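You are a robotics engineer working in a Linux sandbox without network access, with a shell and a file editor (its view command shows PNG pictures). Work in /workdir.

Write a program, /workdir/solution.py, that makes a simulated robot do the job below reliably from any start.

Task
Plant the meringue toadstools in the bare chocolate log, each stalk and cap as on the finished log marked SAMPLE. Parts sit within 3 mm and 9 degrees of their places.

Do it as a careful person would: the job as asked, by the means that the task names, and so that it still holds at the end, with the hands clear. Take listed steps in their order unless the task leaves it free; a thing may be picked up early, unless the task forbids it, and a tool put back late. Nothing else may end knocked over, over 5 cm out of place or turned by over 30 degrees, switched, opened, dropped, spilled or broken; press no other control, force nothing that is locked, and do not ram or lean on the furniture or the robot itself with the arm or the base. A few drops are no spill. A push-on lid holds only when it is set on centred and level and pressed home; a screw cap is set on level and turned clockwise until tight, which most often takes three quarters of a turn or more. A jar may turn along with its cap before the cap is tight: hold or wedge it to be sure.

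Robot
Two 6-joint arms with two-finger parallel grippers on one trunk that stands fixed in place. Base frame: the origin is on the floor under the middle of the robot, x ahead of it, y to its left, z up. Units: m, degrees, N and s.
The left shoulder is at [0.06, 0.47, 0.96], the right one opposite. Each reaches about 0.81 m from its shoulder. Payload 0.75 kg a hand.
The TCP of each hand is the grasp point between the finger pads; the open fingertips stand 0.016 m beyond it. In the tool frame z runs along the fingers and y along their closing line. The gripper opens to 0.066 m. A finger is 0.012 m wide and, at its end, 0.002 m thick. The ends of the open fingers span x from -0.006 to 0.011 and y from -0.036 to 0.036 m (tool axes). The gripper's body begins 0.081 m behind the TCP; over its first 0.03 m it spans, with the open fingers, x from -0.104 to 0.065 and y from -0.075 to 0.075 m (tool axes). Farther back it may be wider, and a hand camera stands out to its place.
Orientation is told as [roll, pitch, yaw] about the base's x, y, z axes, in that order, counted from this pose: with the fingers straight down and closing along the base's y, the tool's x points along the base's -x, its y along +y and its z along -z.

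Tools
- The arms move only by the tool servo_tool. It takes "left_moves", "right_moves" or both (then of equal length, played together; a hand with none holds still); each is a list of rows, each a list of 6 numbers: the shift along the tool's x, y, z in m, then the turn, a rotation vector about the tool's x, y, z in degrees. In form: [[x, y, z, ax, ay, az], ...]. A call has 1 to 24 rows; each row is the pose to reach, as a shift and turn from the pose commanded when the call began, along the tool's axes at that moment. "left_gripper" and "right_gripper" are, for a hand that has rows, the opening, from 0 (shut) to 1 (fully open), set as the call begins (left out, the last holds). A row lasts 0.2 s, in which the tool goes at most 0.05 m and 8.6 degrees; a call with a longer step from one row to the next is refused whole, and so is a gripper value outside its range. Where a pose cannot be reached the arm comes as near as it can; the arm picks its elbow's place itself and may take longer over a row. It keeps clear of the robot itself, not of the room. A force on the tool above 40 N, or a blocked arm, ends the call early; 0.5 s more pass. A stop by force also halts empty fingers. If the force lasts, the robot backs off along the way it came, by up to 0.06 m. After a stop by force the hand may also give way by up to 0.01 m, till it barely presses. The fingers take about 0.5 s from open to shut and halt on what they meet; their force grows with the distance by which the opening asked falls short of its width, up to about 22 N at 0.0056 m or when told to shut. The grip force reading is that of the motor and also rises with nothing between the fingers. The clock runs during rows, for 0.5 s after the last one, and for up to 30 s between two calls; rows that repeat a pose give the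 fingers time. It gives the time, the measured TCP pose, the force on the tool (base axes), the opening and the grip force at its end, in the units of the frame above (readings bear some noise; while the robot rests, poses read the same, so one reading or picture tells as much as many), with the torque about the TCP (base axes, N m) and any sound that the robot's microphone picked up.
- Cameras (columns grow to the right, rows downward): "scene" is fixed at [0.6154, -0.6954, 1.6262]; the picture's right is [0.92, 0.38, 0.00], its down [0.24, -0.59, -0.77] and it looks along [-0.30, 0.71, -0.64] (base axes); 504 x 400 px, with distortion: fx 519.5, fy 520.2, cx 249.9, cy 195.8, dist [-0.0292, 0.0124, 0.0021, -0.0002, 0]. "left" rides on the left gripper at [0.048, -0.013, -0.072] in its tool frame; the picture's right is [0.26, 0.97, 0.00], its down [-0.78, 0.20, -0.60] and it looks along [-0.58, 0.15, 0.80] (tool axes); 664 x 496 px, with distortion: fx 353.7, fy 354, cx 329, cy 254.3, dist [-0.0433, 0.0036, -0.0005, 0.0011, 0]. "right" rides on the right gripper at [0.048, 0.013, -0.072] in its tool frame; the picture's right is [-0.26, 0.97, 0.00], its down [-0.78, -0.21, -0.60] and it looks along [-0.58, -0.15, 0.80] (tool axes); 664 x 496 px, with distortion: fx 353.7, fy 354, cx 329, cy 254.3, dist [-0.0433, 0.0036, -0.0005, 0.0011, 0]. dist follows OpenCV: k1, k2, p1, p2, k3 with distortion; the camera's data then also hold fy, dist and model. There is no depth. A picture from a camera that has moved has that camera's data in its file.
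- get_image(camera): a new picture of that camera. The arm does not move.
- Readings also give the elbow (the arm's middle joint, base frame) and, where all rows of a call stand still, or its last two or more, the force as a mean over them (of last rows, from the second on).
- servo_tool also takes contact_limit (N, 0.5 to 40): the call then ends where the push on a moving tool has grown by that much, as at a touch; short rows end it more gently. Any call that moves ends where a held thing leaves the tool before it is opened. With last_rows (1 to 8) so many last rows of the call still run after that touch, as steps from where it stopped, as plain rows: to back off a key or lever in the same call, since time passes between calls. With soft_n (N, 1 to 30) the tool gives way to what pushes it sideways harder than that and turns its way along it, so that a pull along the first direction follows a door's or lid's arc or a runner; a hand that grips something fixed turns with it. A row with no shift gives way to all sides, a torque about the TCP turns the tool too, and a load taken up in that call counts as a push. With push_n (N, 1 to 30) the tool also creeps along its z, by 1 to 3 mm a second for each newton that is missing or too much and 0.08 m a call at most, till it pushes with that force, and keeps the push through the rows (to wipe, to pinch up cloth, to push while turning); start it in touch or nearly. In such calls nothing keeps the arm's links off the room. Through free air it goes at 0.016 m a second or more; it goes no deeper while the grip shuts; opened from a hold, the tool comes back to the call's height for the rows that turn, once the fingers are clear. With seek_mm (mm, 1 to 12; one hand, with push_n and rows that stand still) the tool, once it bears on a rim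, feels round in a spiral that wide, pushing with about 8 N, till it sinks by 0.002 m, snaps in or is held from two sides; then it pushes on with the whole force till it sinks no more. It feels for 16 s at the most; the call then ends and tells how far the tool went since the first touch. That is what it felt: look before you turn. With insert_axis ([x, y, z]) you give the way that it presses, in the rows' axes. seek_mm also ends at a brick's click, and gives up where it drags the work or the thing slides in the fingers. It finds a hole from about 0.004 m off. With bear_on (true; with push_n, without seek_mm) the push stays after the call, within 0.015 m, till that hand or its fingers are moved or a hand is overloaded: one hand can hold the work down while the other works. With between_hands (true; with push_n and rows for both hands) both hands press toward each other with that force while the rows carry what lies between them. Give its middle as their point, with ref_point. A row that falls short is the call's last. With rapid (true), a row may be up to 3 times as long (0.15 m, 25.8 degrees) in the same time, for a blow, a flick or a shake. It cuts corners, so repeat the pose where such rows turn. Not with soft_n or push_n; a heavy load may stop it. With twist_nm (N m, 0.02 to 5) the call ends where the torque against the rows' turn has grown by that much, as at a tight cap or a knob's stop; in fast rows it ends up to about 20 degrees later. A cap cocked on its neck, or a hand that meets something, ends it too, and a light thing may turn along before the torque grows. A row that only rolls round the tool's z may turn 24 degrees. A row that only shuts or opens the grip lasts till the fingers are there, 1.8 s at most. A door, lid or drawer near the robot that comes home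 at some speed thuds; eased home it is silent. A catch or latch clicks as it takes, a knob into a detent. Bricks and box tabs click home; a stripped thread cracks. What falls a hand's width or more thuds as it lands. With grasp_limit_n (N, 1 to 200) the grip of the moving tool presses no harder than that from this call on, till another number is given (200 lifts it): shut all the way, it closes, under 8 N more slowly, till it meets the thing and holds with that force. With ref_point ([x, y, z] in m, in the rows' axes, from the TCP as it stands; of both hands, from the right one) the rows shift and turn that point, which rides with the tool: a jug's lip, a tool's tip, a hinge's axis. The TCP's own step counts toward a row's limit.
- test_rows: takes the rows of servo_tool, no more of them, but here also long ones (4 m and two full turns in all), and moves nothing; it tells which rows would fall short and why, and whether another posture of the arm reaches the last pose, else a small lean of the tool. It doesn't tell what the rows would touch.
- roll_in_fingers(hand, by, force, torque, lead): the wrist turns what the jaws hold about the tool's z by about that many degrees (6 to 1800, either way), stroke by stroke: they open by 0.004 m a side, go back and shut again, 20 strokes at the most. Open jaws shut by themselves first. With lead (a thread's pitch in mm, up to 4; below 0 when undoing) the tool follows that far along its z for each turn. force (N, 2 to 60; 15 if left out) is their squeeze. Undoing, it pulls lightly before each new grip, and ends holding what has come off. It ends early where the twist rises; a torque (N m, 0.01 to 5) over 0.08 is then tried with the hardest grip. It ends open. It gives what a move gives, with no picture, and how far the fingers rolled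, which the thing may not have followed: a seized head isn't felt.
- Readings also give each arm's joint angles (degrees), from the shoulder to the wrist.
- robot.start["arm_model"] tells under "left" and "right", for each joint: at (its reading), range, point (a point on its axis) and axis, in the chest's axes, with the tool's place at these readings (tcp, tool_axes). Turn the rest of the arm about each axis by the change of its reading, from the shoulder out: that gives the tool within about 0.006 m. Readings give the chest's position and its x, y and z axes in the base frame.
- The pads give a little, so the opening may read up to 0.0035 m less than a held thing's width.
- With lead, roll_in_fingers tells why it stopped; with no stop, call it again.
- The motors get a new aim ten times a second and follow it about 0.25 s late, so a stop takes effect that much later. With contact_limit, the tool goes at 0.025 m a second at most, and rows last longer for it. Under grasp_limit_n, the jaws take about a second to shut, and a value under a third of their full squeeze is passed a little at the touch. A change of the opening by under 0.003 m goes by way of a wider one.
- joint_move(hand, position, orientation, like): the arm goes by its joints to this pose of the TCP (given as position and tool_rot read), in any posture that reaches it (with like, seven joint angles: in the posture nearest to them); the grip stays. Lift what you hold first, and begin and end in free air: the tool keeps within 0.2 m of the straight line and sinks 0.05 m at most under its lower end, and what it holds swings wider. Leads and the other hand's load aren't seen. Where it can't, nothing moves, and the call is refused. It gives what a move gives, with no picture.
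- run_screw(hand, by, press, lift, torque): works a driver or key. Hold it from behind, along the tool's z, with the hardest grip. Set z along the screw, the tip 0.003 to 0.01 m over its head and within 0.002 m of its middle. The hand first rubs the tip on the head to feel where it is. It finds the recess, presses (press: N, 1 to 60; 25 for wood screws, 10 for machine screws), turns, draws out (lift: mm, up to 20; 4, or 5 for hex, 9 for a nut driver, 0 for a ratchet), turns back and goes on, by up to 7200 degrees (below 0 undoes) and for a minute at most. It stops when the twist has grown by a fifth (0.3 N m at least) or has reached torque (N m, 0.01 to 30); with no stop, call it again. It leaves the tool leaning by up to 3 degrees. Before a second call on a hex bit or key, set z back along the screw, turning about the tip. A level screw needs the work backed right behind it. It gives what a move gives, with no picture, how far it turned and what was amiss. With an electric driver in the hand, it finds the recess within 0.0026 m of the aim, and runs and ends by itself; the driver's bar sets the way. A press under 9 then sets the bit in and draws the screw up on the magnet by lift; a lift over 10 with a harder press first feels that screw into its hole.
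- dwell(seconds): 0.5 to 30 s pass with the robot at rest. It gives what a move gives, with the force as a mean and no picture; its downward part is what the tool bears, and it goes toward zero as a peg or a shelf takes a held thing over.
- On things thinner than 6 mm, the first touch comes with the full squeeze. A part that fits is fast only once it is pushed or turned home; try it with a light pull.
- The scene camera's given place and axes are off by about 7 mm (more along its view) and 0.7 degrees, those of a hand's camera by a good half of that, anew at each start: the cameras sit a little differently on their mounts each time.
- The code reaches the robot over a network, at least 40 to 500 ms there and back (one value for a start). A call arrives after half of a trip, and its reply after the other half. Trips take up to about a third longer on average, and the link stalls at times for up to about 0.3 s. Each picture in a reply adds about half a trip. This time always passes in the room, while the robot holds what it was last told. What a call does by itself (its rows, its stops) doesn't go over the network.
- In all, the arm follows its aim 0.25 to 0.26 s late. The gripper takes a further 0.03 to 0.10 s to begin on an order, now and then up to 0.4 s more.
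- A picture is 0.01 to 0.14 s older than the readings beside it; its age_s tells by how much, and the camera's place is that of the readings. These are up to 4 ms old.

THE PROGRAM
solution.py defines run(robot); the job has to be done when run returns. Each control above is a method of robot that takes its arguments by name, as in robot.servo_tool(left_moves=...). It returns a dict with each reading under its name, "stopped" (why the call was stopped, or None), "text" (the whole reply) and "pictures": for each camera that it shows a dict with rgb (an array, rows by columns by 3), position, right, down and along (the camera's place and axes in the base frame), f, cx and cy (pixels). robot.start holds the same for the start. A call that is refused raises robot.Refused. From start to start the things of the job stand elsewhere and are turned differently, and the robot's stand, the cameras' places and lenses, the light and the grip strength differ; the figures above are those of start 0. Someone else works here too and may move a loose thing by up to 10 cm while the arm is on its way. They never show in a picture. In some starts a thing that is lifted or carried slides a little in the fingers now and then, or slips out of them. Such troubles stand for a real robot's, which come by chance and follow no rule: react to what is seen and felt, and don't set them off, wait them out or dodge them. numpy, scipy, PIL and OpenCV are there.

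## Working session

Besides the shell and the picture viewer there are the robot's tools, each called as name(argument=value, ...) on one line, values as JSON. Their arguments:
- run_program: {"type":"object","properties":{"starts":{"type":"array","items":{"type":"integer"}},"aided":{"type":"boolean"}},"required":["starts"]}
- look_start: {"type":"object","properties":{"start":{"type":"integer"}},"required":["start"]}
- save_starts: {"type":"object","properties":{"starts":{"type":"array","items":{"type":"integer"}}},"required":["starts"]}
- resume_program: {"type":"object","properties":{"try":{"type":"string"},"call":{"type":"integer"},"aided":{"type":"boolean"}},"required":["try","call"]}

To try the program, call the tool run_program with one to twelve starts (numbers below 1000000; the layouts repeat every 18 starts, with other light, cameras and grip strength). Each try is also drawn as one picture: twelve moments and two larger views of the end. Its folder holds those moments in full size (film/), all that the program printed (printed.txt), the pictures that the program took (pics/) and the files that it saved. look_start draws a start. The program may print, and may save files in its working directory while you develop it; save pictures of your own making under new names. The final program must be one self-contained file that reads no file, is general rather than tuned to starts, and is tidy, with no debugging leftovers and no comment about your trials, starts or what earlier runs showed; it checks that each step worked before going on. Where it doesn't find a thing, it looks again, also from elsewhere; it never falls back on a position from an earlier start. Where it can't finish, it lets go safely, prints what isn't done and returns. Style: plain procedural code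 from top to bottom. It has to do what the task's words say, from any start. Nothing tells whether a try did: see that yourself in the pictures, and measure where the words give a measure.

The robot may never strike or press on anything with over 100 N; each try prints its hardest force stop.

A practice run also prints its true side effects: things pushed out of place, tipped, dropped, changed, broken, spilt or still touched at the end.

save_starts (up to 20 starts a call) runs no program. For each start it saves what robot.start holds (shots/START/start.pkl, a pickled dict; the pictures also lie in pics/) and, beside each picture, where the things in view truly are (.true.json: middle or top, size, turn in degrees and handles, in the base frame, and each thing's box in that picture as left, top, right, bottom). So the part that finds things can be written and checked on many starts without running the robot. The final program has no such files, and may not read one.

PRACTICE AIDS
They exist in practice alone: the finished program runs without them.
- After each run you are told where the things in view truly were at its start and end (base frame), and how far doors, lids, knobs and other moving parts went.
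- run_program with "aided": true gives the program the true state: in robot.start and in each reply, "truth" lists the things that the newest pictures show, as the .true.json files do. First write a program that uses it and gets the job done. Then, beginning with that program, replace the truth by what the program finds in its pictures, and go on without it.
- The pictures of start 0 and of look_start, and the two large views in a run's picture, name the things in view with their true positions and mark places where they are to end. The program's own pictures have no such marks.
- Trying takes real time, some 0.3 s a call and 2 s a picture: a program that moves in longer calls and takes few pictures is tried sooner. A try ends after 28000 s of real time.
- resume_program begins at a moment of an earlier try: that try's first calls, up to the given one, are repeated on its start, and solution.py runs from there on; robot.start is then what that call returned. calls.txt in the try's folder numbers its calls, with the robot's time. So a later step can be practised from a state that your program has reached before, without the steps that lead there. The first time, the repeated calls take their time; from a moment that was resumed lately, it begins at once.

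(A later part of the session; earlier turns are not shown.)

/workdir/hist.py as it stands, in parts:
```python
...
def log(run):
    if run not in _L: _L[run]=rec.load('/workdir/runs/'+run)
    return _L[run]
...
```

View /workdir/v/a.png

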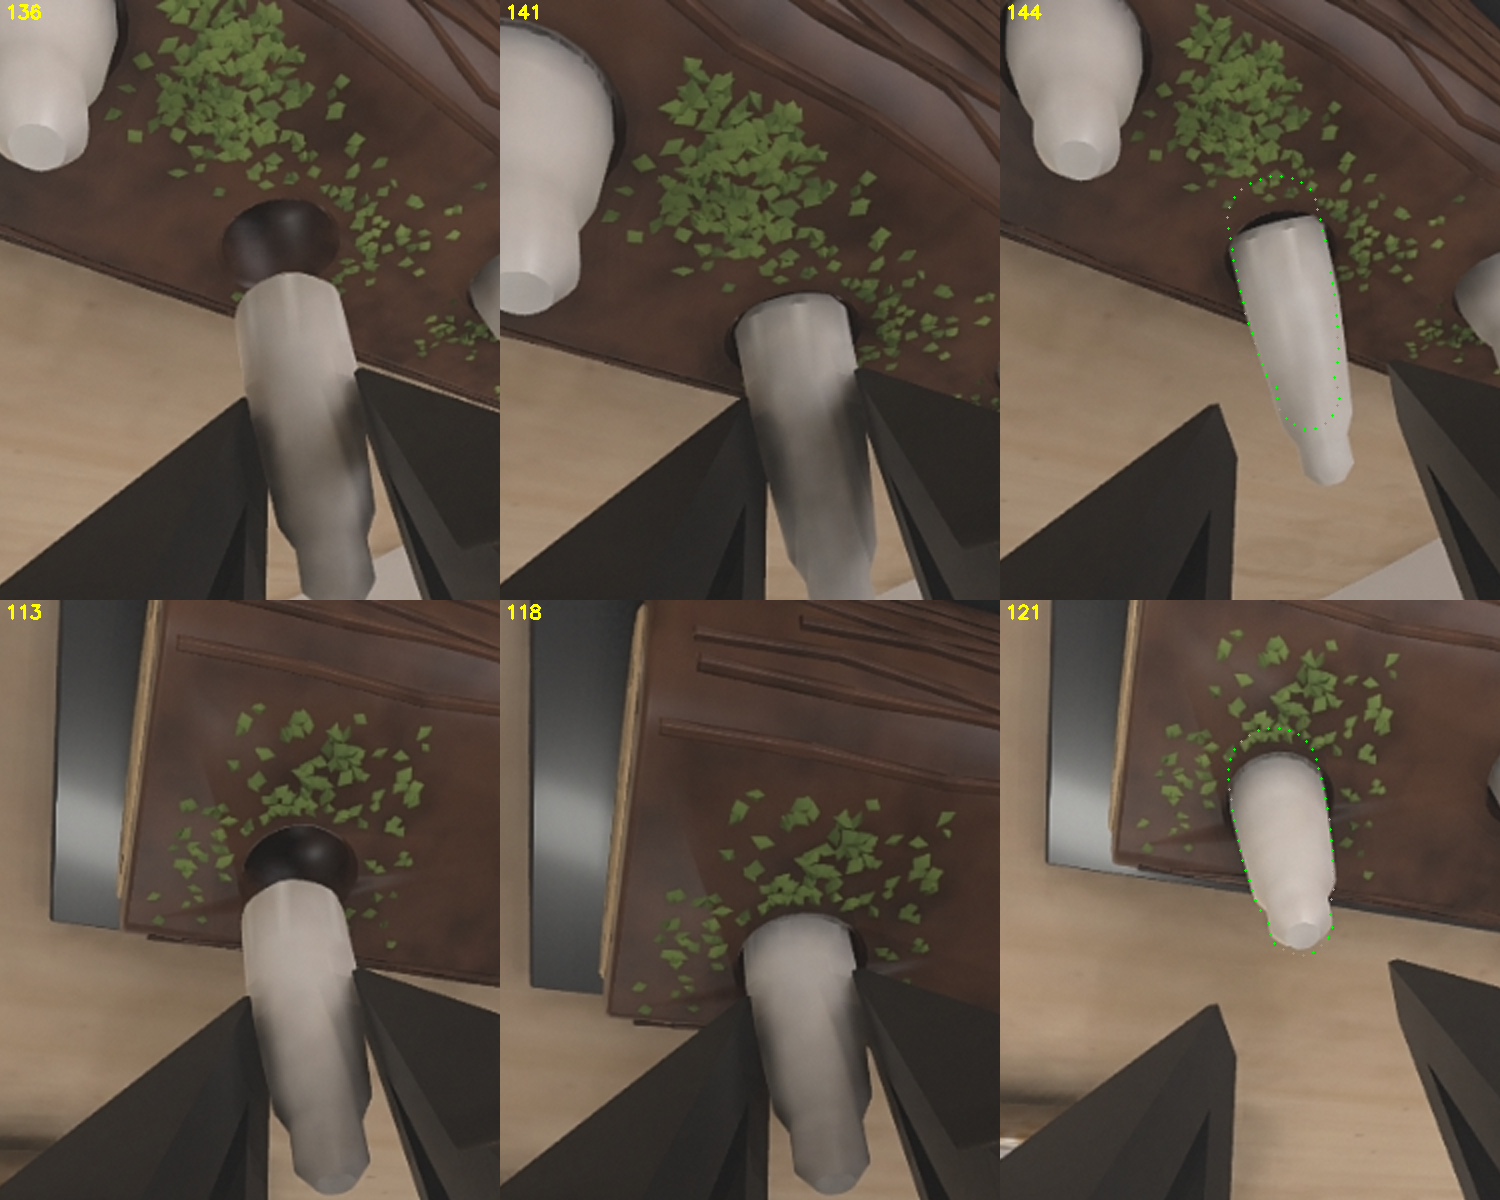

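```bash
cd /workdir; grep "inspect_slot\|planted" runs/014_start8/debug.txt | cut -c1-130 | head -50;  python3 - <<'EOF'
from hist import *
L=log('014_start10')
for i in (340,385,445,514,562,843):
    for j in range(i,i-30,-1):
        T=[(t['name'][:6],t['centre'],t['tilt']) for t in L[j][2].get('truth',[]) if 'toad' in t['name'] and abs(t['centre'][1]+.05)<.04 and t['centre'][0]>.5]
        if len(T)>=2: print(j,T); break
EOF
```

```text
[45 t=98]    planted [0, 0, 0, 0, 0] log [608.6 132.2 896.9] level 897.0
[177 t=426]   refit[inspect_slot] short [-0.6  0.6 -0.5] lean 1.0 score 1.75
[177 t=426]   refit[inspect_slot] tall [-0.5  0.8 -1.3] lean 2.4 score 1.18
[177 t=426]   refit[inspect_slot] short [-0.8 -0.2  0. ] lean 0.4 score 1.70
[177 t=426]   refit[inspect_slot] tall [-0.7 -0.3 -0.5] lean 0.9 score 1.21
[177 t=426]    planted [0, np.int64(1), 0, np.int64(1), 0] log [608.3 131.9 897.4] level 897.3
[225 t=566]   refit[inspect_slot] short [-0.6  0.3  0.1] lean 0.7 score 1.64
[225 t=566]   refit[inspect_slot] tall [-1.   0.  -0.2] lean 2.4 score 1.25
[225 t=566]   refit[inspect_slot] short [-1.  -0.3  0.2] lean 0.9 score 1.76
[225 t=566]   refit[inspect_slot] tall [ 2.1 -0.5 -0.8] lean 1.0 score 1.17
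[225 t=566]    planted [0, np.int64(1), 0, np.int64(1), 0] log [608.6 132.  896.6] level 896.9
[273 t=705]   refit[inspect_slot] short [ 0.7  0.5 -2. ] lean 0.4 score 1.70
[273 t=705]   refit[inspect_slot] tall [0.7 0.8 0.4] lean 2.0 score 1.00
[273 t=705]   refit[inspect_slot] short [ 3.6 -2.2 -4.6] lean 0.3 score 1.73
[273 t=705]   refit[inspect_slot] tall [1.  1.  0.3] lean 2.4 score 1.06
[273 t=705]    planted [0, np.int64(1), 0, np.int64(1), 0] log [608.  131.9 897.2] level 897.3
[321 t=847]   refit[inspect_slot] short [-0.7  0.5 -0.2] lean 1.2 score 1.74
[321 t=847]   refit[inspect_slot] tall [ 2.3  0.5 -0.8] lean 1.4 score 1.19
[321 t=847]   refit[inspect_slot] short [-0.8 -0.3  0. ] lean 0.2 score 1.71
[321 t=847]   refit[inspect_slot] tall [-0.9 -0.3 -0.4] lean 0.8 score 1.24
[321 t=847]    planted [0, np.int64(1), 0, np.int64(1), 0] log [608.2 132.1 897.2] level 897.3
[369 t=986]   refit[inspect_slot] short [-1.1  0.6  0.5] lean 0.7 score 1.66
[369 t=986]   refit[inspect_slot] tall [-1.5  0.3  0.2] lean 2.2 score 1.28
[369 t=986]   refit[inspect_slot] short [-0.9 -0.2 -0.2] lean 1.2 score 1.76
[369 t=986]   refit[inspect_slot] tall [ 2.3 -0.3 -1.1] lean 1.6 score 1.14
[369 t=986]    planted [0, np.int64(1), 0, np.int64(1), 0] log [608.3 132.  897. ] level 897.1
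[417 t=1125]   refit[inspect_slot] short [ 0.7  0.8 -1.9] lean 0.4 score 1.71
[417 t=1125]   refit[inspect_slot] tall [ 3.   0.9 -1.9] lean 1.7 score 0.96
[417 t=1125]   refit[inspect_slot] short [ 3.4 -1.9 -4.4] lean 0.6 score 1.73
[417 t=1125]   refit[inspect_slot] tall [ 2.6 -1.2 -1.2] lean 2.4 score 1.09
[417 t=1125]    planted [0, np.int64(1), 0, np.int64(0), 0] log [608.2 131.9 897.2] level 897.3
[465 t=1267]   refit[inspect_slot] short [-0.4  0.5 -0.4] lean 0.9 score 1.74
[465 t=1267]   refit[inspect_slot] tall [-0.5  0.6 -1. ] lean 2.0 score 1.17
[465 t=1267]   refit[inspect_slot] short [-0.8 -0.4  0. ] lean 0.5 score 1.72
[465 t=1267]   refit[inspect_slot] tall [-1.  -0.3 -0.3] lean 0.8 score 1.24
[465 t=1267]    planted [0, np.int64(1), 0, np.int64(1), 0] log [608.1 131.9 897.4] level 897.3
[513 t=1406]   refit[inspect_slot] short [-0.7  0.5  0.2] lean 0.2 score 1.66
[513 t=1406]   refit[inspect_slot] tall [ 1.7  0.1 -0.3] lean 3.1 score 1.33
[513 t=1406]   refit[inspect_slot] short [-0.9 -0.3 -0.1] lean 0.8 score 1.76
[513 t=1406]   refit[inspect_slot] tall [ 2.2 -0.2 -0.9] lean 1.0 score 1.15
[513 t=1406]    planted [0, np.int64(1), 0, np.int64(1), 0] log [608.5 132.  896.8] level 896.9
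[561 t=1546]   refit[inspect_slot] short [ 1.4  0.6 -2.7] lean 0.8 score 1.70
[561 t=1546]   refit[inspect_slot] tall [ 1.3  0.8 -0.2] lean 1.9 score 0.99
[561 t=1546]   refit[inspect_slot] short [ 3.3 -2.  -4.3] lean 0.3 score 1.73
[561 t=1546]   refit[inspect_slot] tall [0.7 1.2 0.6] lean 2.6 score 1.05
[561 t=1546]    planted [0, np.int64(1), 0, np.int64(0), 0] log [608.2 131.8 897.1] level 897.4
[611 t=1693]   refit[inspect_slot] short [-0.6  0.5 -0.3] lean 0.7 score 1.75
[611 t=1693]   refit[inspect_slot] tall [ 2.3  0.6 -0.9] lean 1.5 score 1.17
[611 t=1693]   refit[inspect_slot] short [-0.9 -0.3  0.1] lean 0.6 score 1.72
[611 t=1693]   refit[inspect_slot] tall [-0.8 -0.4 -0.4] lean 1.1 score 1.22
340 [('short ', [0.526, -0.026, 0.94], 0), ('yellow', [0.526, -0.027, 0.959], 0), ('tall t', [0.55, -0.065, 0.952], 41)]
385 [('short ', [0.526, -0.026, 0.94], 0), ('yellow', [0.526, -0.027, 0.959], 0), ('tall t', [0.55, -0.065, 0.952], 41)]
445 [('short ', [0.525, -0.027, 0.94], 0), ('yellow', [0.527, -0.03, 0.959], 28), ('tall t', [0.55, -0.065, 0.952], 42)]
514 [('short ', [0.525, -0.027, 0.94], 0), ('yellow', [0.527, -0.03, 0.959], 28), ('tall t', [0.551, -0.064, 0.951], 51), ('brown ', [0.532, -0.084, 0.953], 34)]
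562 [('short ', [0.525, -0.027, 0.94], 0), ('yellow', [0.527, -0.03, 0.959], 28), ('tall t', [0.551, -0.064, 0.951], 51), ('brown ', [0.532, -0.084, 0.953], 34)]
843 [('short ', [0.525, -0.027, 0.94], 0), ('yellow', [0.527, -0.03, 0.959], 28), ('tall t', [0.551, -0.064, 0.951], 51), ('brown ', [0.532, -0.084, 0.953], 34)]
```

```bash
cd /workdir; ls; wc -l parts/*.py; cat mk.sh; cat solution.py; cat drv.py
```

```text
__pycache__
an1.py
an10.py
an11.py
an12.py
an13.py
an14.py
an15.py
an16.py
an17.py
an2.py
an20.py
an21.py
an22.py
an23.py
an24.py
an25.py
an26.py
an3.py
an4.py
an5.py
an6.py
an7.py
an8.py
an9.py
data.py
dev.py
dev014.py
drv.py
ev14.py
hist.py
kin.py
lg.py
lib0.py
mk.sh
mont.py
parts
pics
plot.py
prof.py
pv.py
reach.py
rec.py
runs
sfm.py
shots
solution.py
start0
truths.txt
v
vis0.py
   89 parts/10_base.py
  213 parts/20_arm.py
   50 parts/30_cam.py
  130 parts/35_finger.py
  111 parts/40_calib.py
   25 parts/42_shapes.py
   91 parts/45_tones.py
   81 parts/50_logs.py
  129 parts/55_parts.py
  240 parts/60_plan.py
   31 parts/70_survey.py
  127 parts/75_scene.py
  285 parts/80_handle.py
   47 parts/90_main.py
 1649 total
#!/bin/bash
cd /workdir; cat parts/*.py > dev.py
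import sys; sys.path.insert(0,'/workdir')
import drv
def run(robot):
    drv.main(robot)
"""dev driver: records calls, prints debug lines, saves the job before each move."""
import sys; sys.path.insert(0,'/workdir')
import dev, rec, pickle, time, os, traceback
from dev import *
np.set_printoptions(precision=1,suppress=True,linewidth=200)
R=[None]; LINES=[]
def dbg(*a):
    r=R[0]; n=len(r.log) if hasattr(r,'log') else r.i
    LINES.append('[%d t=%.0f] '%(n,T())+' '.join(str(x) for x in a))
    open('debug.txt','a').write(LINES[-1]+'\n')
def T():
    r=R[0]; L=r.log if hasattr(r,'log') else r.L[:r.i]
    for e in L[::-1]:
        if 't' in e[2]: return e[2]['t']
    return 0
def hook(name,before=None,after=None):
    f=getattr(dev,name)
    def g(*a,**k):
        if before: before(*a,**k)
        t=time.process_time(); r=f(*a,**k)
        if after: after(r,time.process_time()-t,*a,**k)
        return r
    setattr(dev,name,g)
def save(job,*a):
    r=R[0]
    if hasattr(r,'log'): pickle.dump({k:v for k,v in job.items() if k!='robot'},open('job_%d.pkl'%(len(r.log)-1),'wb'))
def showparts(job):
    for p in job['parts']: dbg('   part',p['kind'],middle(p['kind'],p['pose'])*1000,'lean %.0f score %.2f float %.1f'%(lean(p['pose']),p['score'],p['float']*1000))
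    dbg('   planted',[s['planted'] for s in job['slots']],'log',job['log'][:3,3]*1000,'level %.1f'%(job['level']*1000))
def showplan(pl,dt,job):
    if pl is None: dbg('no plan (%.0fs)'%dt); return
    p,g=pl['part'],pl['goal']; t=pl['tool']
    dbg('PLAN %s at %s lean %.0f -> %s by %s cost %.1f ease %.0f tilt %.0f open %.0f (%.0fs)'%(p['kind'],middle(p['kind'],p['pose'])*1000,lean(p['pose']),
        'hole %d'%g['slot']['hole'] if g['slot'] else 'spot %s lean %.0f'%(g['pose'][:3,3]*1000,lean(g['pose'])),pl['arm']['hand'],pl['cost'],pl['ease']*1000,np.degrees(np.arccos(-t[2,2])),pl['opening']*1000,dt))
def install():
    hook('next_plan',save,showplan)
    hook('take_stock',None,lambda r,dt,job,v:(dbg('stock (%.0fs)'%dt),showparts(job)))
    hook('in_hand',None,lambda r,dt,v,load:dbg('  in_hand',None if r is None else (gap(PINCH,r@inverse(load['gripped'])@PINCH)*np.r_[[1000]*3,[57.3]*3]),'open %.1f (%.1fs)'%(v['opening']*1000,dt)))
    hook('locate_goal',None,lambda r,dt,job,v,k,g:dbg('  goal',None if r is None else gap(g['pose'],r)[:3]*1000,'(%.1fs)'%dt))
    hook('settle',None,lambda r,dt,robot,arm,goal,*a:dbg('  settle',r,gap(true_tool(arm),goal)*np.r_[[1000]*3,[57.3]*3]))
    hook('lodged',None,lambda r,dt,job,arm,target,d:dbg('  lodged',r,gap(target,aligned(target,true_tool(arm)@arm['load']['pose']))*np.r_[[1000]*3,[57.3]*3]))
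    hook('intruded',None,lambda r,dt,*a:dbg('  intruded',r,'(%.1fs)'%dt))
    hook('pick',None,lambda r,dt,job,pl:dbg('  pick',r,'open %.1f'%(pl['arm']['opening']*1000)))
    hook('confirm',None,lambda r,dt,*a:dbg('  confirm',r))
    hook('bring',None,lambda r,dt,*a:r and dbg('  bring:',r))
    def rf(r,dt,views,kind,guess,reach,*a):
        if sys._getframe(2).f_code.co_name in('pick','confirm','locate_goal','inspect_slot'):
            if sys._getframe(2).f_code.co_name!='inspect_slot' or r[1]>0.7:
                dbg('  refit[%s]'%sys._getframe(2).f_code.co_name,kind,(middle(kind,r[0])-middle(kind,guess))*1000,'lean %.1f score %.2f'%(lean(r[0]),r[1]))
    hook('refit',None,rf)
def main(robot,resume=None):
    robot=R[0]=rec.Rec(robot); install(); t0=time.time()
    try:
        if resume is None: dev.run(robot)
        else:
            job=pickle.load(open(resume,'rb')); job['robot']=robot; dev.finish(job) if hasattr(dev,'finish') else dev.plant_all(job)
    except Exception:
        dbg(traceback.format_exc()); raise
    finally:
        robot.save(); dbg('END real %.0fs cpu %.0fs'%(time.time()-t0,time.process_time())); print(LINES[-1])
```

```bash
cd /workdir; cat parts/10_base.py parts/20_arm.py
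```

```text
"""Plant the meringue toadstools in the bare chocolate log as on the SAMPLE log.

The hands survey the table, calibrate themselves on those pictures and read the sample. Then every
stalk and every cap is found, picked, measured in the fingers, set in its place and checked.
Lengths are in metres, poses are 4x4 matrices in the base frame.
"""
import cv2
import numpy as np
from scipy import ndimage, sparse
from scipy.optimize import linear_sum_assignment
from scipy.sparse.csgraph import connected_components
from scipy.spatial.transform import Rotation

HANDS = ("left", "right")
UP = np.array([0.0, 0.0, 1.0])
FINGERS_DOWN = np.diag([-1.0, 1.0, -1.0])
JOINTS = [0, 1, 3, 4, 5, 6]     # the third of the seven listed joints is fixed
FULL_OPENING = 0.066
UPPER_ARM, FOREARM, CRANK = 0.3059, 0.3, 0.196      # the upper arm is cranked by that angle
STRETCH = 0.597                 # farthest useful distance from shoulder to wrist


# ---------------------------------------------------------------- geometry

def turn(vector):
    return cv2.Rodrigues(np.asarray(vector, float))[0]


def turn_of(matrix):
    return Rotation.from_matrix(matrix[:3, :3]).as_rotvec()


def pose(rotation=np.eye(3), place=(0, 0, 0)):
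    result = np.eye(4)
    result[:3, :3], result[:3, 3] = rotation, place
    return result


def inverse(a):
    return pose(a[:3, :3].T, -a[:3, :3].T @ a[:3, 3])


def apply(a, points):
    return np.asarray(points) @ a[:3, :3].T + a[:3, 3]


def nudged(a, step):
    """The pose shifted by step[:3] and turned about its own origin by step[3:], in the outer axes."""
    return pose(turn(step[3:6]) @ a[:3, :3], a[:3, 3] + step[:3])


def shifted(a, shift):
    return pose(a[:3, :3], a[:3, 3] + shift)


def gap(a, b):
    """The step that takes pose a to pose b."""
    return np.r_[b[:3, 3] - a[:3, 3], turn_of(b[:3, :3] @ a[:3, :3].T)]


def length(v):
    return np.sqrt(np.einsum("...i,...i", v, v))


def unit(v):
    return v / np.maximum(length(v), 1e-12)[..., None]


def cross_matrix(v):
    return np.cross(np.eye(3), np.asarray(v)[..., None, :])


def swing(a, b):
    """The shortest rotation that takes direction a to direction b."""
    axis = np.cross(a, b)
    return turn(unit(axis) * np.arctan2(length(axis), a @ b))


def lean(a):
    """Degrees between a pose's z axis and the vertical."""
    return np.degrees(np.arccos(np.clip(a[2, 2], -1, 1)))


def hand_axes(heading, tilt, spin=0.0):
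    """Tool axes with the fingers tilted from straight down toward the heading (degrees)."""
    heading, tilt, spin = np.radians([heading, tilt, spin])
    return turn([0, 0, heading]) @ turn([0, -tilt, 0]) @ FINGERS_DOWN @ turn([0, 0, spin])


# ---------------------------------------------------------------- arms

# By how many degrees a motor's aim has to lead its joint: sag, friction, and their change per metre
# of reach. These are first guesses; every move refines them.
LEAD_GUESS = [[0, 0.12, 0, 0], [-0.85, 0.9, -2.5, 0], [-0.2, 0.45, 0, 0],
              [0, 0.2, 0, 0], [0, 0.3, 0, 0], [0, 0.15, 0, 0]]
LEAD_DOUBT = [[0.2, 0.08, 0.2, 0.1], [0.5, 0.25, 2, 1], [0.4, 0.2, 2, 0.5],
              [0.4, 0.12, 0.3, 0.1], [0.3, 0.15, 1, 0.3], [0.3, 0.1, 0.2, 0.1]]


def make_arm(start, hand):
    """An arm's model. 'errors' holds joint offsets (6), camera mount error (6) and link sag (2)."""
    model = start["arm_model"][hand]
    chest = np.array(start["chest position"])
    tool = pose(Rotation.from_matrix(np.transpose(model["tool_axes"])).as_matrix(), model["tcp"] + chest)
    arm = {"hand": hand, "zero": np.radians(model["at"])[JOINTS], "range": np.radians(model["range"])[JOINTS],
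           "points": np.array(model["point"])[JOINTS] + chest, "axes": unit(np.array(model["axis"])[JOINTS]),
           "tool": tool, "errors": np.zeros(14), "parked": True, "load": None}
    arm["shoulder"] = arm["points"][1]
    arm["hand_length"] = length(arm["points"][4] - tool[:3, 3])
    arm["mount"] = inverse(tool) @ given_camera(start["pictures"][hand])
    arm["tool_in_camera"] = inverse(arm["mount"])
    arm["aim"] = arm["zero"].copy()
    arm["lead"] = np.radians(LEAD_GUESS)
    arm["lead_doubt"] = np.array([np.diag(np.radians(row) ** 2) for row in LEAD_DOUBT])
    note_readings(arm, start)
    return arm


def chain(arm, q):
    """The tool's pose by the motors' angles, with the joints' axes and points."""
    total, axes, points = np.eye(4), [], []
    for axis, point, angle in zip(arm["axes"], arm["points"], q - arm["zero"]):
        axes.append(total[:3, :3] @ axis)
        points.append(apply(total, point))
        rotation = turn(axis * angle)
        total = total @ pose(rotation, point - rotation @ point)
    return total @ arm["tool"], np.array(axes), np.array(points)


def true_camera(arm, q, errors=None):
    errors = arm["errors"] if errors is None else errors
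    points = chain(arm, q)[2]
    levers = length((points[4] - points[1:3])[:, :2])
    sag = np.r_[0, errors[12:] * levers, 0, 0, 0]
    return chain(arm, q + errors[:6] + sag)[0] @ arm["mount"] @ nudged(np.eye(4), errors[6:12])


def true_tool(arm, q=None):
    return true_camera(arm, arm["q"] if q is None else q) @ arm["tool_in_camera"]


def joints_for(arm, goal, q, calibrated=True):
    """Motor angles near q that bring the tool to the goal, or None."""
    q = q.copy()
    for _ in range(40):
        tool, axes, points = chain(arm, q)
        miss = gap(true_tool(arm, q) if calibrated else tool, goal)
        if length(miss) < 2e-5:
            return q
        jacobian = np.r_[np.cross(axes, tool[:3, 3] - points).T, axes.T]
        step = np.linalg.solve(jacobian.T @ jacobian + 1e-6 * np.eye(6), jacobian.T @ miss)
        q += step / max(1, np.abs(step).max() / 0.3)
        q[2] = max(q[2], 0.21)
    return None


def rough_posture(arm, goals):
    """Motor angles for many tool poses at once, elbow up, to about a degree; also which ones the joints allow."""
    wrist = goals[:, :3, 3] - arm["hand_length"] * goals[:, :3, 2] - arm["shoulder"]
    span, sense = np.minimum(length(wrist), 0.605), np.sign(arm["axes"][0, 2])
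    waist, slant = np.arctan2(wrist[:, 1], wrist[:, 0]), np.arctan2(length(wrist[:, :2]), wrist[:, 2])
    upper = slant - np.arccos((UPPER_ARM ** 2 + span ** 2 - FOREARM ** 2) / (2 * UPPER_ARM * span)) - CRANK
    fore = slant + np.arccos((FOREARM ** 2 + span ** 2 - UPPER_ARM ** 2) / (2 * FOREARM * span))
    rest = Rotation.from_euler("ZY", np.c_[waist, fore]).as_matrix().transpose(0, 2, 1) @ goals[:, :3, :3]
    roll, twist = np.arctan2(rest[:, 1, 2], rest[:, 0, 2]), np.arctan2(rest[:, 2, 1], -rest[:, 2, 0])
    bend = np.arccos(np.clip(rest[:, 2, 2], -1, 1))
    q = np.c_[sense * waist, upper, fore - upper, sense * roll, bend, sense * twist] - arm["errors"][:6]
    usable = (q > arm["range"][:, 0] + 0.1).all(1) & (q < arm["range"][:, 1] - 0.1).all(1)
    return q, usable & (bend > 0.3)


def posture_for(arm, goal):
    rough = rough_posture(arm, goal[None])[0][0]
    exact = joints_for(arm, goal, rough)
    return np.clip(rough if exact is None else exact, *(arm["range"] + [0.03, -0.03]).T)


def bearing(arm, place):
    return np.degrees(np.arctan2(place[1] - arm["shoulder"][1], place[0] - arm["shoulder"][0]))


def stretch(arm, goal):
    return length(goal[..., :3, 3] - arm["hand_length"] * goal[..., :3, 2] - arm["shoulder"])


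def within_reach(arm, goal, limit=STRETCH - 0.007):
    """The goal, drawn level toward the shoulder as far as needed."""
    wrist = goal[:3, 3] - arm["hand_length"] * goal[:3, 2] - arm["shoulder"]
    excess = length(wrist[:2]) - np.sqrt(limit ** 2 - wrist[2] ** 2)
    return shifted(goal, -max(excess, 0) * np.r_[unit(wrist[:2]), 0])


def note_readings(arm, reply):
    hand = arm["hand"]
    axes = Rotation.from_euler("xyz", reply[hand + "_tool_rot"], degrees=True).as_matrix() @ FINGERS_DOWN
    read = np.radians(reply[hand + "_joint angles"])[JOINTS]
    exact = joints_for(arm, pose(axes, reply[hand + "_position"]), read, calibrated=False)
    arm["q"] = read if exact is None else exact
    arm["opening"] = reply[hand + "_grip_width"]
    arm["force"] = np.array(reply[hand + "_contact_force"])


def lead_terms(arm, q, way):
    reach = length((chain(arm, q)[2][4] - arm["shoulder"])[:2]) - 0.45
    return np.c_[np.ones(6), way, np.full(6, reach), way * reach]


def learn_lead(arm, way, travelled):
    """Kalman step: a joint that was driven one way rests at that edge of its friction band."""
    terms = lead_terms(arm, arm["q"], way)
    stuck = travelled * way < np.radians(0.03)
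    seen = arm["aim"] - arm["q"] + stuck * way * np.radians(0.06)
    for j in np.flatnonzero(way):
        doubt = arm["lead_doubt"][j]
        doubt[0, 0] += np.radians(0.04 + min(0.2, 0.4 * length(travelled))) ** 2
        doubt[1, 1] += np.radians(0.02) ** 2
        gain = doubt @ terms[j] / (terms[j] @ doubt @ terms[j] + np.radians(0.1) ** 2)
        arm["lead"][j] += gain * np.clip(seen[j] - terms[j] @ arm["lead"][j], -0.02, 0.02)
        doubt -= np.outer(gain, terms[j] @ doubt)


def send(robot, arm, aims, **options):
    """Send motor aims as rows; returns why the robot stopped, if it did."""
    poses = [chain(arm, arm["aim"])[0]]
    kept = []
    for before, after in zip([arm["aim"], *aims], aims):
        step = gap(poses[-1], chain(arm, after)[0])
        pieces = int(max(length(step[:3]) / 0.04, length(step[3:]) / 0.125)) + 1
        kept += [before + (after - before) * (k + 1) / pieces for k in range(pieces)]
        poses += [chain(arm, q)[0] for q in kept[-pieces:]]
    for first in range(0, len(kept), 24):
        steps = [inverse(poses[first]) @ p for p in poses[first + 1:first + 25]]
        rows = [np.r_[s[:3, 3], np.degrees(turn_of(s))].tolist() for s in steps]
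        reply = robot.servo_tool(**{arm["hand"] + "_moves": rows}, **options)
        note_readings(arm, reply)
        arm["aim"] = kept[first + len(rows) - 1]
        if reply["stopped"]:
            print(arm["hand"], "arm stopped:", reply["stopped"])
            arm["aim"] = arm["q"] + (lead_terms(arm, arm["q"], np.zeros(6)) * arm["lead"]).sum(1)
            arm["lead_doubt"][:, 0, 0] += np.radians(0.5) ** 2
            return reply["stopped"]
    return None


def follow(robot, arm, path, learn=True, **options):
    """Run through a path of motor angles, each joint led by what its sag and friction need."""
    begin = arm["q"].copy()
    anchor, way, aims = begin.copy(), np.zeros(6), []
    for q in path:
        moved = np.abs(q - anchor) > np.radians(0.025)
        way[moved], anchor[moved] = np.sign(q - anchor)[moved], q[moved]
        lead = (lead_terms(arm, q, way) * arm["lead"]).sum(1)
        aims.append(np.where(way == 0, arm["aim"], q + lead))
    stopped = send(robot, arm, aims + aims[-1:] * 2, **options)
    if learn and not stopped:
        learn_lead(arm, way, arm["q"] - begin)
    return stopped


def eased(distance, step):
    """Fractions of a way, in rows of about that step, slowing toward both ends."""
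    count = int(1.5 * distance / step) + 2
    s = np.arange(1, count + 1) / count
    return s * s * (3 - 2 * s)


def sweep_to(arm, q_from, q_to):
    span = gap(chain(arm, q_from)[0], chain(arm, q_to)[0])
    distance = max(length(span[:3]), 0.3 * np.abs(q_to - q_from).max())
    return [q_from + (q_to - q_from) * s for s in eased(distance, 0.036)]


def line_to(arm, q_from, goal, step):
    """Motor angles along a straight line of the true tool, as far as the arm reaches."""
    here, path = true_tool(arm, q_from), [q_from]
    span = gap(here, goal)
    for s in eased(max(length(span[:3]), step * length(span[3:]) / 0.08), step):
        q = joints_for(arm, within_reach(arm, nudged(here, s * span), STRETCH + 0.004), path[-1])
        path.append(path[-1] if q is None else q)
    return path[1:]


def settle(robot, arm, goal, across=0.0006, along=0.0012, tries=8):
    """Trim the tool onto the goal, mostly with the finer wrist joints."""
    weights = 1 / np.array([0.0002, 0.0002, 0.0004, 0.012, 0.012, 0.02])
    reluctance = np.diag(1 / np.radians([0.25, 0.5, 0.5, 1, 1, 1]))
    for _ in range(tries):
        miss = gap(true_tool(arm), goal)
        if length(miss[:2]) < across and abs(miss[2]) < along and length(miss[3:]) < 0.025:
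            return True
        tool, axes, points = chain(arm, arm["q"])
        jacobian = np.r_[np.cross(axes, tool[:3, 3] - points).T, axes.T] * weights[:, None]
        free = np.ones(6, bool)
        for _ in range(2):
            step = np.zeros(6)
            step[free] = np.linalg.lstsq(np.r_[jacobian, reluctance][:, free], np.r_[miss * weights, np.zeros(6)])[0]
            free = np.abs(step) > np.radians(0.05)
        if follow(robot, arm, [arm["q"] + step / 2, arm["q"] + step]):
            return False
    return length(gap(true_tool(arm), goal)[:2]) < 2 * across
```

```bash
cd /workdir; cat parts/80_handle.py
```

```text
# ---------------------------------------------------------------- moving the hands

def set_opening(job, arm, opening, **options):
    options[arm["hand"] + "_gripper"] = float(np.clip(opening / FULL_OPENING, 0, 1))
    send(job["robot"], arm, [arm["aim"]] * 5, **options)


def at_height(arm, tool, height):
    return within_reach(arm, shifted(tool, max(height - tool[2, 3], 0) * UP))


def clearance(job, points):
    return min(distance.min() for distance in room(job, points))


def route(job, arm, goal, points):
    """Motor angles up, across and down to the goal, no higher than the things on the way demand."""
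    for height in np.arange(0.09 if job["sure"] else 0.14, 0.21, 0.025):
        rise = line_to(arm, arm["q"], at_height(arm, true_tool(arm), job["level"] + height), 0.025)
        above = posture_for(arm, at_height(arm, goal, job["level"] + height))
        across = sweep_to(arm, rise[-1], above)
        passed = np.array([apply(true_tool(arm, q), points) for q in across])
        over_clutter = job["clutter"][table_cells(passed[:, :len(FINGER_POINTS)])].any()
        if clearance(job, passed) > 0.02 and (height > 0.135 or not over_clutter):
            break
    return rise + across + line_to(arm, above, goal, 0.025)


def park(job, arm):
    if not arm["parked"]:
        follow(job["robot"], arm, route(job, arm, station(arm, *PARKING), hand_points(arm["opening"])))
        arm["parked"] = True


def glide(job, arm, *goals, step=0.008):
    path = [arm["q"]]
    for goal in goals:
        path += line_to(arm, path[-1], goal, step)
    return follow(job["robot"], arm, path[1:])


def lookout(job, tool, points, least):
    """A pose drawn up and back from the tool pose so that the camera sees what is there, and one as high right over it."""
    for height in least + np.arange(0, 0.08, 0.01):
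        back = (height + 0.015 * tool[2, 0]) / tool[2, 2] * tool[:3, 2] - 0.015 * tool[:3, 0]
        passed = apply(tool, points) + np.linspace(back, height * UP, 4)[:, None]
        if clearance(job, passed) > 0.01 and passed[..., 2].min() > job["level"] + 0.066:
            break
    return shifted(tool, back), shifted(tool, height * UP)


def approach(job, arm, tool, points, least):
    """Go to the lookout for that tool pose, the other hand parked; returns the pose over it, or None if stopped."""
    for other in job["arms"].values():
        if other is not arm:
            park(job, other)
    arm["parked"] = False
    back, over = lookout(job, tool, points, least)
    return None if follow(job["robot"], arm, route(job, arm, within_reach(arm, back), points)) else over


# ---------------------------------------------------------------- picking

GRIP_FORCE = 12
PINCH = pose(place=PAD - 0.005 * UP)


def aligned(reference, where):
    """The same part's pose, spun about its axis to be most like the reference."""
    return pose(swing(reference[:3, 2], where[:3, 2]) @ reference[:3, :3], where[:3, 3])


def resting_spread(where):
    """How unsure a known part's pose is; one that stands flat can't be tilted."""
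    return np.r_[0.003, 0.003, 0.0012, [0.005 if lean(where) < 1 else 0.06] * 3]


def intruded(job, view, place):
    """Whether the view shows a part near the place that wasn't there before."""
    area = length((TABLE - place)[..., :2]) < 0.06
    return any(find_parts(job, [view], kinds, area, least_views=1) for kinds in (list(STALKS), *([cap] for cap in CAPS)))


def pick(job, plan):
    """Take up the planned part; returns what went wrong, if anything did."""
    arm, part, tool = plan["arm"], plan["part"], plan["tool"]
    kind, planned, views = part["kind"], part["pose"], []
    over = approach(job, arm, tool, hand_points(plan["opening"]), 0.05)
    if over is None:
        return "the arm was stopped"
    set_opening(job, arm, plan["opening"])
    for rise in (0.018, 0.003):
        views.append(look(job, arm))
        where, score = refit(views, kind, part["pose"], 0.008, resting_spread(planned))
        if score < 1.0 or (len(views) == 1 and intruded(job, views[0], middle(kind, planned))):
            return "things have been moved"
        part["pose"] = aligned(planned, where)
        if length(middle(kind, where) - middle(kind, planned)) > 0.006:
            return "it isn't quite where it was"
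        tool = part["pose"] @ inverse(planned) @ plan["tool"]
        if glide(job, arm, *[over][len(views) - 1:], shifted(tool, rise * UP), step=0.012):
            return "the arm was stopped"
    settle(job["robot"], arm, tool, 0.0008, 0.001)
    held = aligned(inverse(plan["grip"]["pose"]), inverse(true_tool(arm)) @ part["pose"])
    held[1, 3] -= (held @ plan["grip"]["pose"] @ PINCH)[1, 3]
    set_opening(job, arm, 0, grasp_limit_n=GRIP_FORCE)
    if not -0.0065 < arm["opening"] - plan["grip"]["width"] < 0.003:
        set_opening(job, arm, plan["opening"])
        return "the fingers didn't close on it"
    job["parts"] = [other for other in job["parts"] if other is not part]
    arm["load"] = {"kind": kind, "gripped": held, "pose": held, "width": plan["grip"]["width"], "home": tool}
    glide(job, arm, shifted(tool, 0.025 * UP))
    return None


def in_hand(view, load):
    """The held part's pose in the tool frame; the search is widened when it no longer sits as it was gripped."""
    kind, gripped = load["kind"], load["gripped"]
    own = dict(view, camera=inverse(view["arm"]["tool_in_camera"]))
    lever = np.eye(6)
    lever[:3, 3:] = -cross_matrix(gripped[:3, 3] - PINCH[:3, 3])

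    def edges(_, where, reach):
        return edges_across(own, *outline(own, solids(kind, where), 80), reach)

    def fit(begin, slide, pivot):
        spread = lever @ np.diag(np.r_[slide, 0.0006, slide, 0.03, pivot, 0.03] ** 2) @ lever.T
        where, share = fit_edges([own], edges, gripped, spread, (14, 8, 4, 3), begin)
        return share + best_match([own], kind, where)[0] / 2, aligned(gripped, where)

    score, where = fit(gripped, 0.001, 0.04)
    if score < 1.15 or slid(gripped, where):
        moves = [pose(turn([0, a, 0]), [x, 0, z]) for x in (-0.005, 0, 0.005) for z in (-0.005, 0, 0.005) for a in (-0.25, 0, 0.25)]
        wide = max((fit(begin, 0.0025, 0.2) for begin in [load["pose"]] + [PINCH @ move @ inverse(PINCH) @ gripped for move in moves]),
                   key=lambda option: option[0])
        if wide[0] > score + 0.1 or slid(gripped, where):
            score, where = wide
    return where if score > 0.8 else None


def slid(before, after):
    step = gap(PINCH, after @ inverse(before) @ PINCH)
    return length(step[:3]) > 0.0025 or length(step[3:]) > 0.1


def holding(arm):
    return arm["load"] is not None and arm["opening"] > 0.005


# ---------------------------------------------------------------- placing

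def hidden(view, covers):
    """The view with whatever these solids cover left out."""
    result = {key: view[key] for key in ("arm", "q", "camera", "opening", "rgb", "focal", "centre", "dist", "marble")}
    result["tones"] = np.where(silhouette(view, covers, margin=4)[..., None] > 0, np.nan, tones(view)).astype(np.float32)
    return result


def locate_goal(job, views, kind, goal):
    """The goal's pose as these close views show it, or None if it isn't there or isn't free."""
    slot, where = goal["slot"], goal["pose"]
    if slot is None:
        place = middle(kind, where)
        ground = place * [1, 1, 0] + surface(job, place) * UP + shift_grid(0.024, 0.006)
        plain = sample(np.maximum(likeness(views[0], "wood"), likeness(views[0], "pale")), project(views[0], ground), np.nan)
        return None if len(views) == 1 and (mean_seen(1 - plain) > 0.6 or intruded(job, views[0], place)) else where
    stalk = seat(job["log"], slot["hole"])
    if kind in STALKS:
        empty = [other["hole"] for other in job["slots"] if not other["planted"]]
        log = fit_log(views, job["log"], empty, np.r_[0.002, 0.002, 0.001, 0.004, 0.004, 0.008])
        _, _, offsets, weights, _ = rim_edges(views[0], log, [slot["hole"]], 4)
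        seen, found = seat(log, slot["hole"]), (weights * (np.abs(offsets) < 2)).sum() > 0.35 * max(len(weights), 10)
    else:
        seen, score = refit(views, slot["stalk"], stalk, 0.004, np.r_[0.0015, 0.0015, 0.0006, [0.01] * 3], SUNK)
        found = score > 1.0
    top = where[:3, 3] - stalk[:3, 3]
    return upright(apply(seen, top)) if found and length(gap(stalk, seen)[:3]) < 0.006 else None


def bring(job, arm, goal, ease):
    """Line the held part up over the goal and lower it there; returns what went wrong, if anything did."""
    load, depth, views = arm["load"], goal["depth"], []
    kind, planned = load["kind"], load["pose"]
    tool = leaving(job, arm, goal["pose"], ease)[1]
    if tool is None:
        return "no way to get there"
    over = approach(job, arm, tool, np.vstack([hand_points(arm["opening"]), *solids(kind, planned)]), depth + 0.03)
    for rise in (0.014, 0.005):
        if over is None or not holding(arm):
            return "the arm was stopped"
        view = look(job, arm)
        held = in_hand(view, load)
        load["pose"] = load["pose"] if held is None else held
        if held is None and goal["slot"]:
            return "it isn't seen in the fingers"
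        if slid(planned, load["pose"]):
            return "it slid in the fingers"
        views.append(hidden(view, solids(kind, true_tool(arm) @ load["pose"])))
        target = locate_goal(job, views, kind, goal)
        if target is None:
            job["sure"] = False
            return "things have been moved"
        tool = aligned(tool @ load["pose"], target) @ inverse(load["pose"])
        if glide(job, arm, *[over][len(views) - 1:], shifted(tool, (depth + rise) * UP), step=0.012):
            over = None
    settle(job["robot"], arm, shifted(tool, (depth + 0.004) * UP), 0.0006, 0.002)
    for height in (max(depth - 0.004, 0.001), 0):
        glide(job, arm, shifted(tool, height * UP), step=0.004)
    return lodged(job, arm, target, depth)


def lodged(job, arm, target, depth):
    """Check that the lowered part has come down to the target; if not, lift it again and say so."""
    load = arm["load"]
    kind, here = load["kind"], true_tool(arm)
    if holding(arm) and depth:
        buried = [apply(target, np.minimum(SHAPES[kind][0], [1, 1, depth]))] if kind in STALKS else []
        held = in_hand(hidden(look(job, arm), buried), load)
        load["pose"] = load["pose"] if held is None else held
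    miss = gap(target, aligned(target, here @ load["pose"]))
    if holding(arm) and miss[2] < max(depth - 0.003, 0.004) and length(miss[:2]) < 0.005 and length(miss[3:]) < 0.25:
        return None
    glide(job, arm, shifted(here, (depth + 0.012) * UP))
    return "it didn't go in"


def let_go(job, arm):
    """Open the fingers and draw them up clear of the part."""
    set_opening(job, arm, arm["load"]["width"] + RELEASE_PLAY)
    arm["load"], tool = None, true_tool(arm)
    back, over = lookout(job, tool, hand_points(arm["opening"]), 0.04)
    glide(job, arm, shifted(tool, 0.012 * UP), over, back, step=0.012)


def confirm(job, arm, kind, goal):
    """Look whether the part has stayed at its goal, and note it there."""
    view, slot = look(job, arm), goal["slot"]
    if slot is None:
        where, score = refit([view], kind, goal["pose"], 0.012, resting_spread(goal["pose"]))
        job["parts"].append(loose_part(job, kind, where, score))
        return score > 1.2
    meant = toadstool(job["log"], slot)[kind in CAPS]["pose"]
    where, score = refit([view], kind, meant, 0.002, np.r_[0.0015, 0.0015, 0.001, [0.04] * 3], SUNK * (kind in STALKS))
    slot["planted"] += 1
    return score > 1.1 and misfit(kind, where, meant) < 1.5


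def resting_goals(job, arm, ease):
    """Free spots where the held part can be set down, the easiest first."""
    load, spots = arm["load"], free_spots(job)
    rests = [(0, upright(spot)) for spot in spots]
    rests += [(5, lying(load["kind"], spot, yaw)) for spot in spots for yaw in np.arange(6) * np.pi / 3 if load["kind"] in STALKS]
    costs = [extra + leaving(job, arm, where, ease)[0] for extra, where in rests]
    return [spot_goal(rests[k][1]) for k in np.argsort(costs) if np.isfinite(costs[k])]


def deliver(job, arm, goal, ease):
    """Take the held part to its goal; failing that to a free spot, and failing that back to where it was."""
    kind, others = arm["load"]["kind"], None
    for attempt in range(10):
        trouble = bring(job, arm, goal, ease)
        if not holding(arm):
            arm["load"] = None
            return "it slipped out of the fingers"
        if trouble is None:
            let_go(job, arm)
            return None if confirm(job, arm, kind, goal) else "it didn't stay where it was put"
        print(name_of(kind) + ":", trouble)
        if trouble in ("no way to get there", "things have been moved") or attempt % 4 == 3:
            job["failures"].append((arm["hand"], kind))
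            others = resting_goals(job, arm, ease) if others is None or not others else others
            if not others:
                break
            goal = others.pop(0)
    put_back(job, arm)
    return "it had to be put back"


def put_back(job, arm):
    home = shifted(arm["load"]["home"], 0.002 * UP)
    over = approach(job, arm, home, np.vstack([hand_points(arm["opening"]), *solids(arm["load"]["kind"], arm["load"]["pose"])]), 0.04)
    glide(job, arm, *[over][over is None:], home)
    let_go(job, arm)
```

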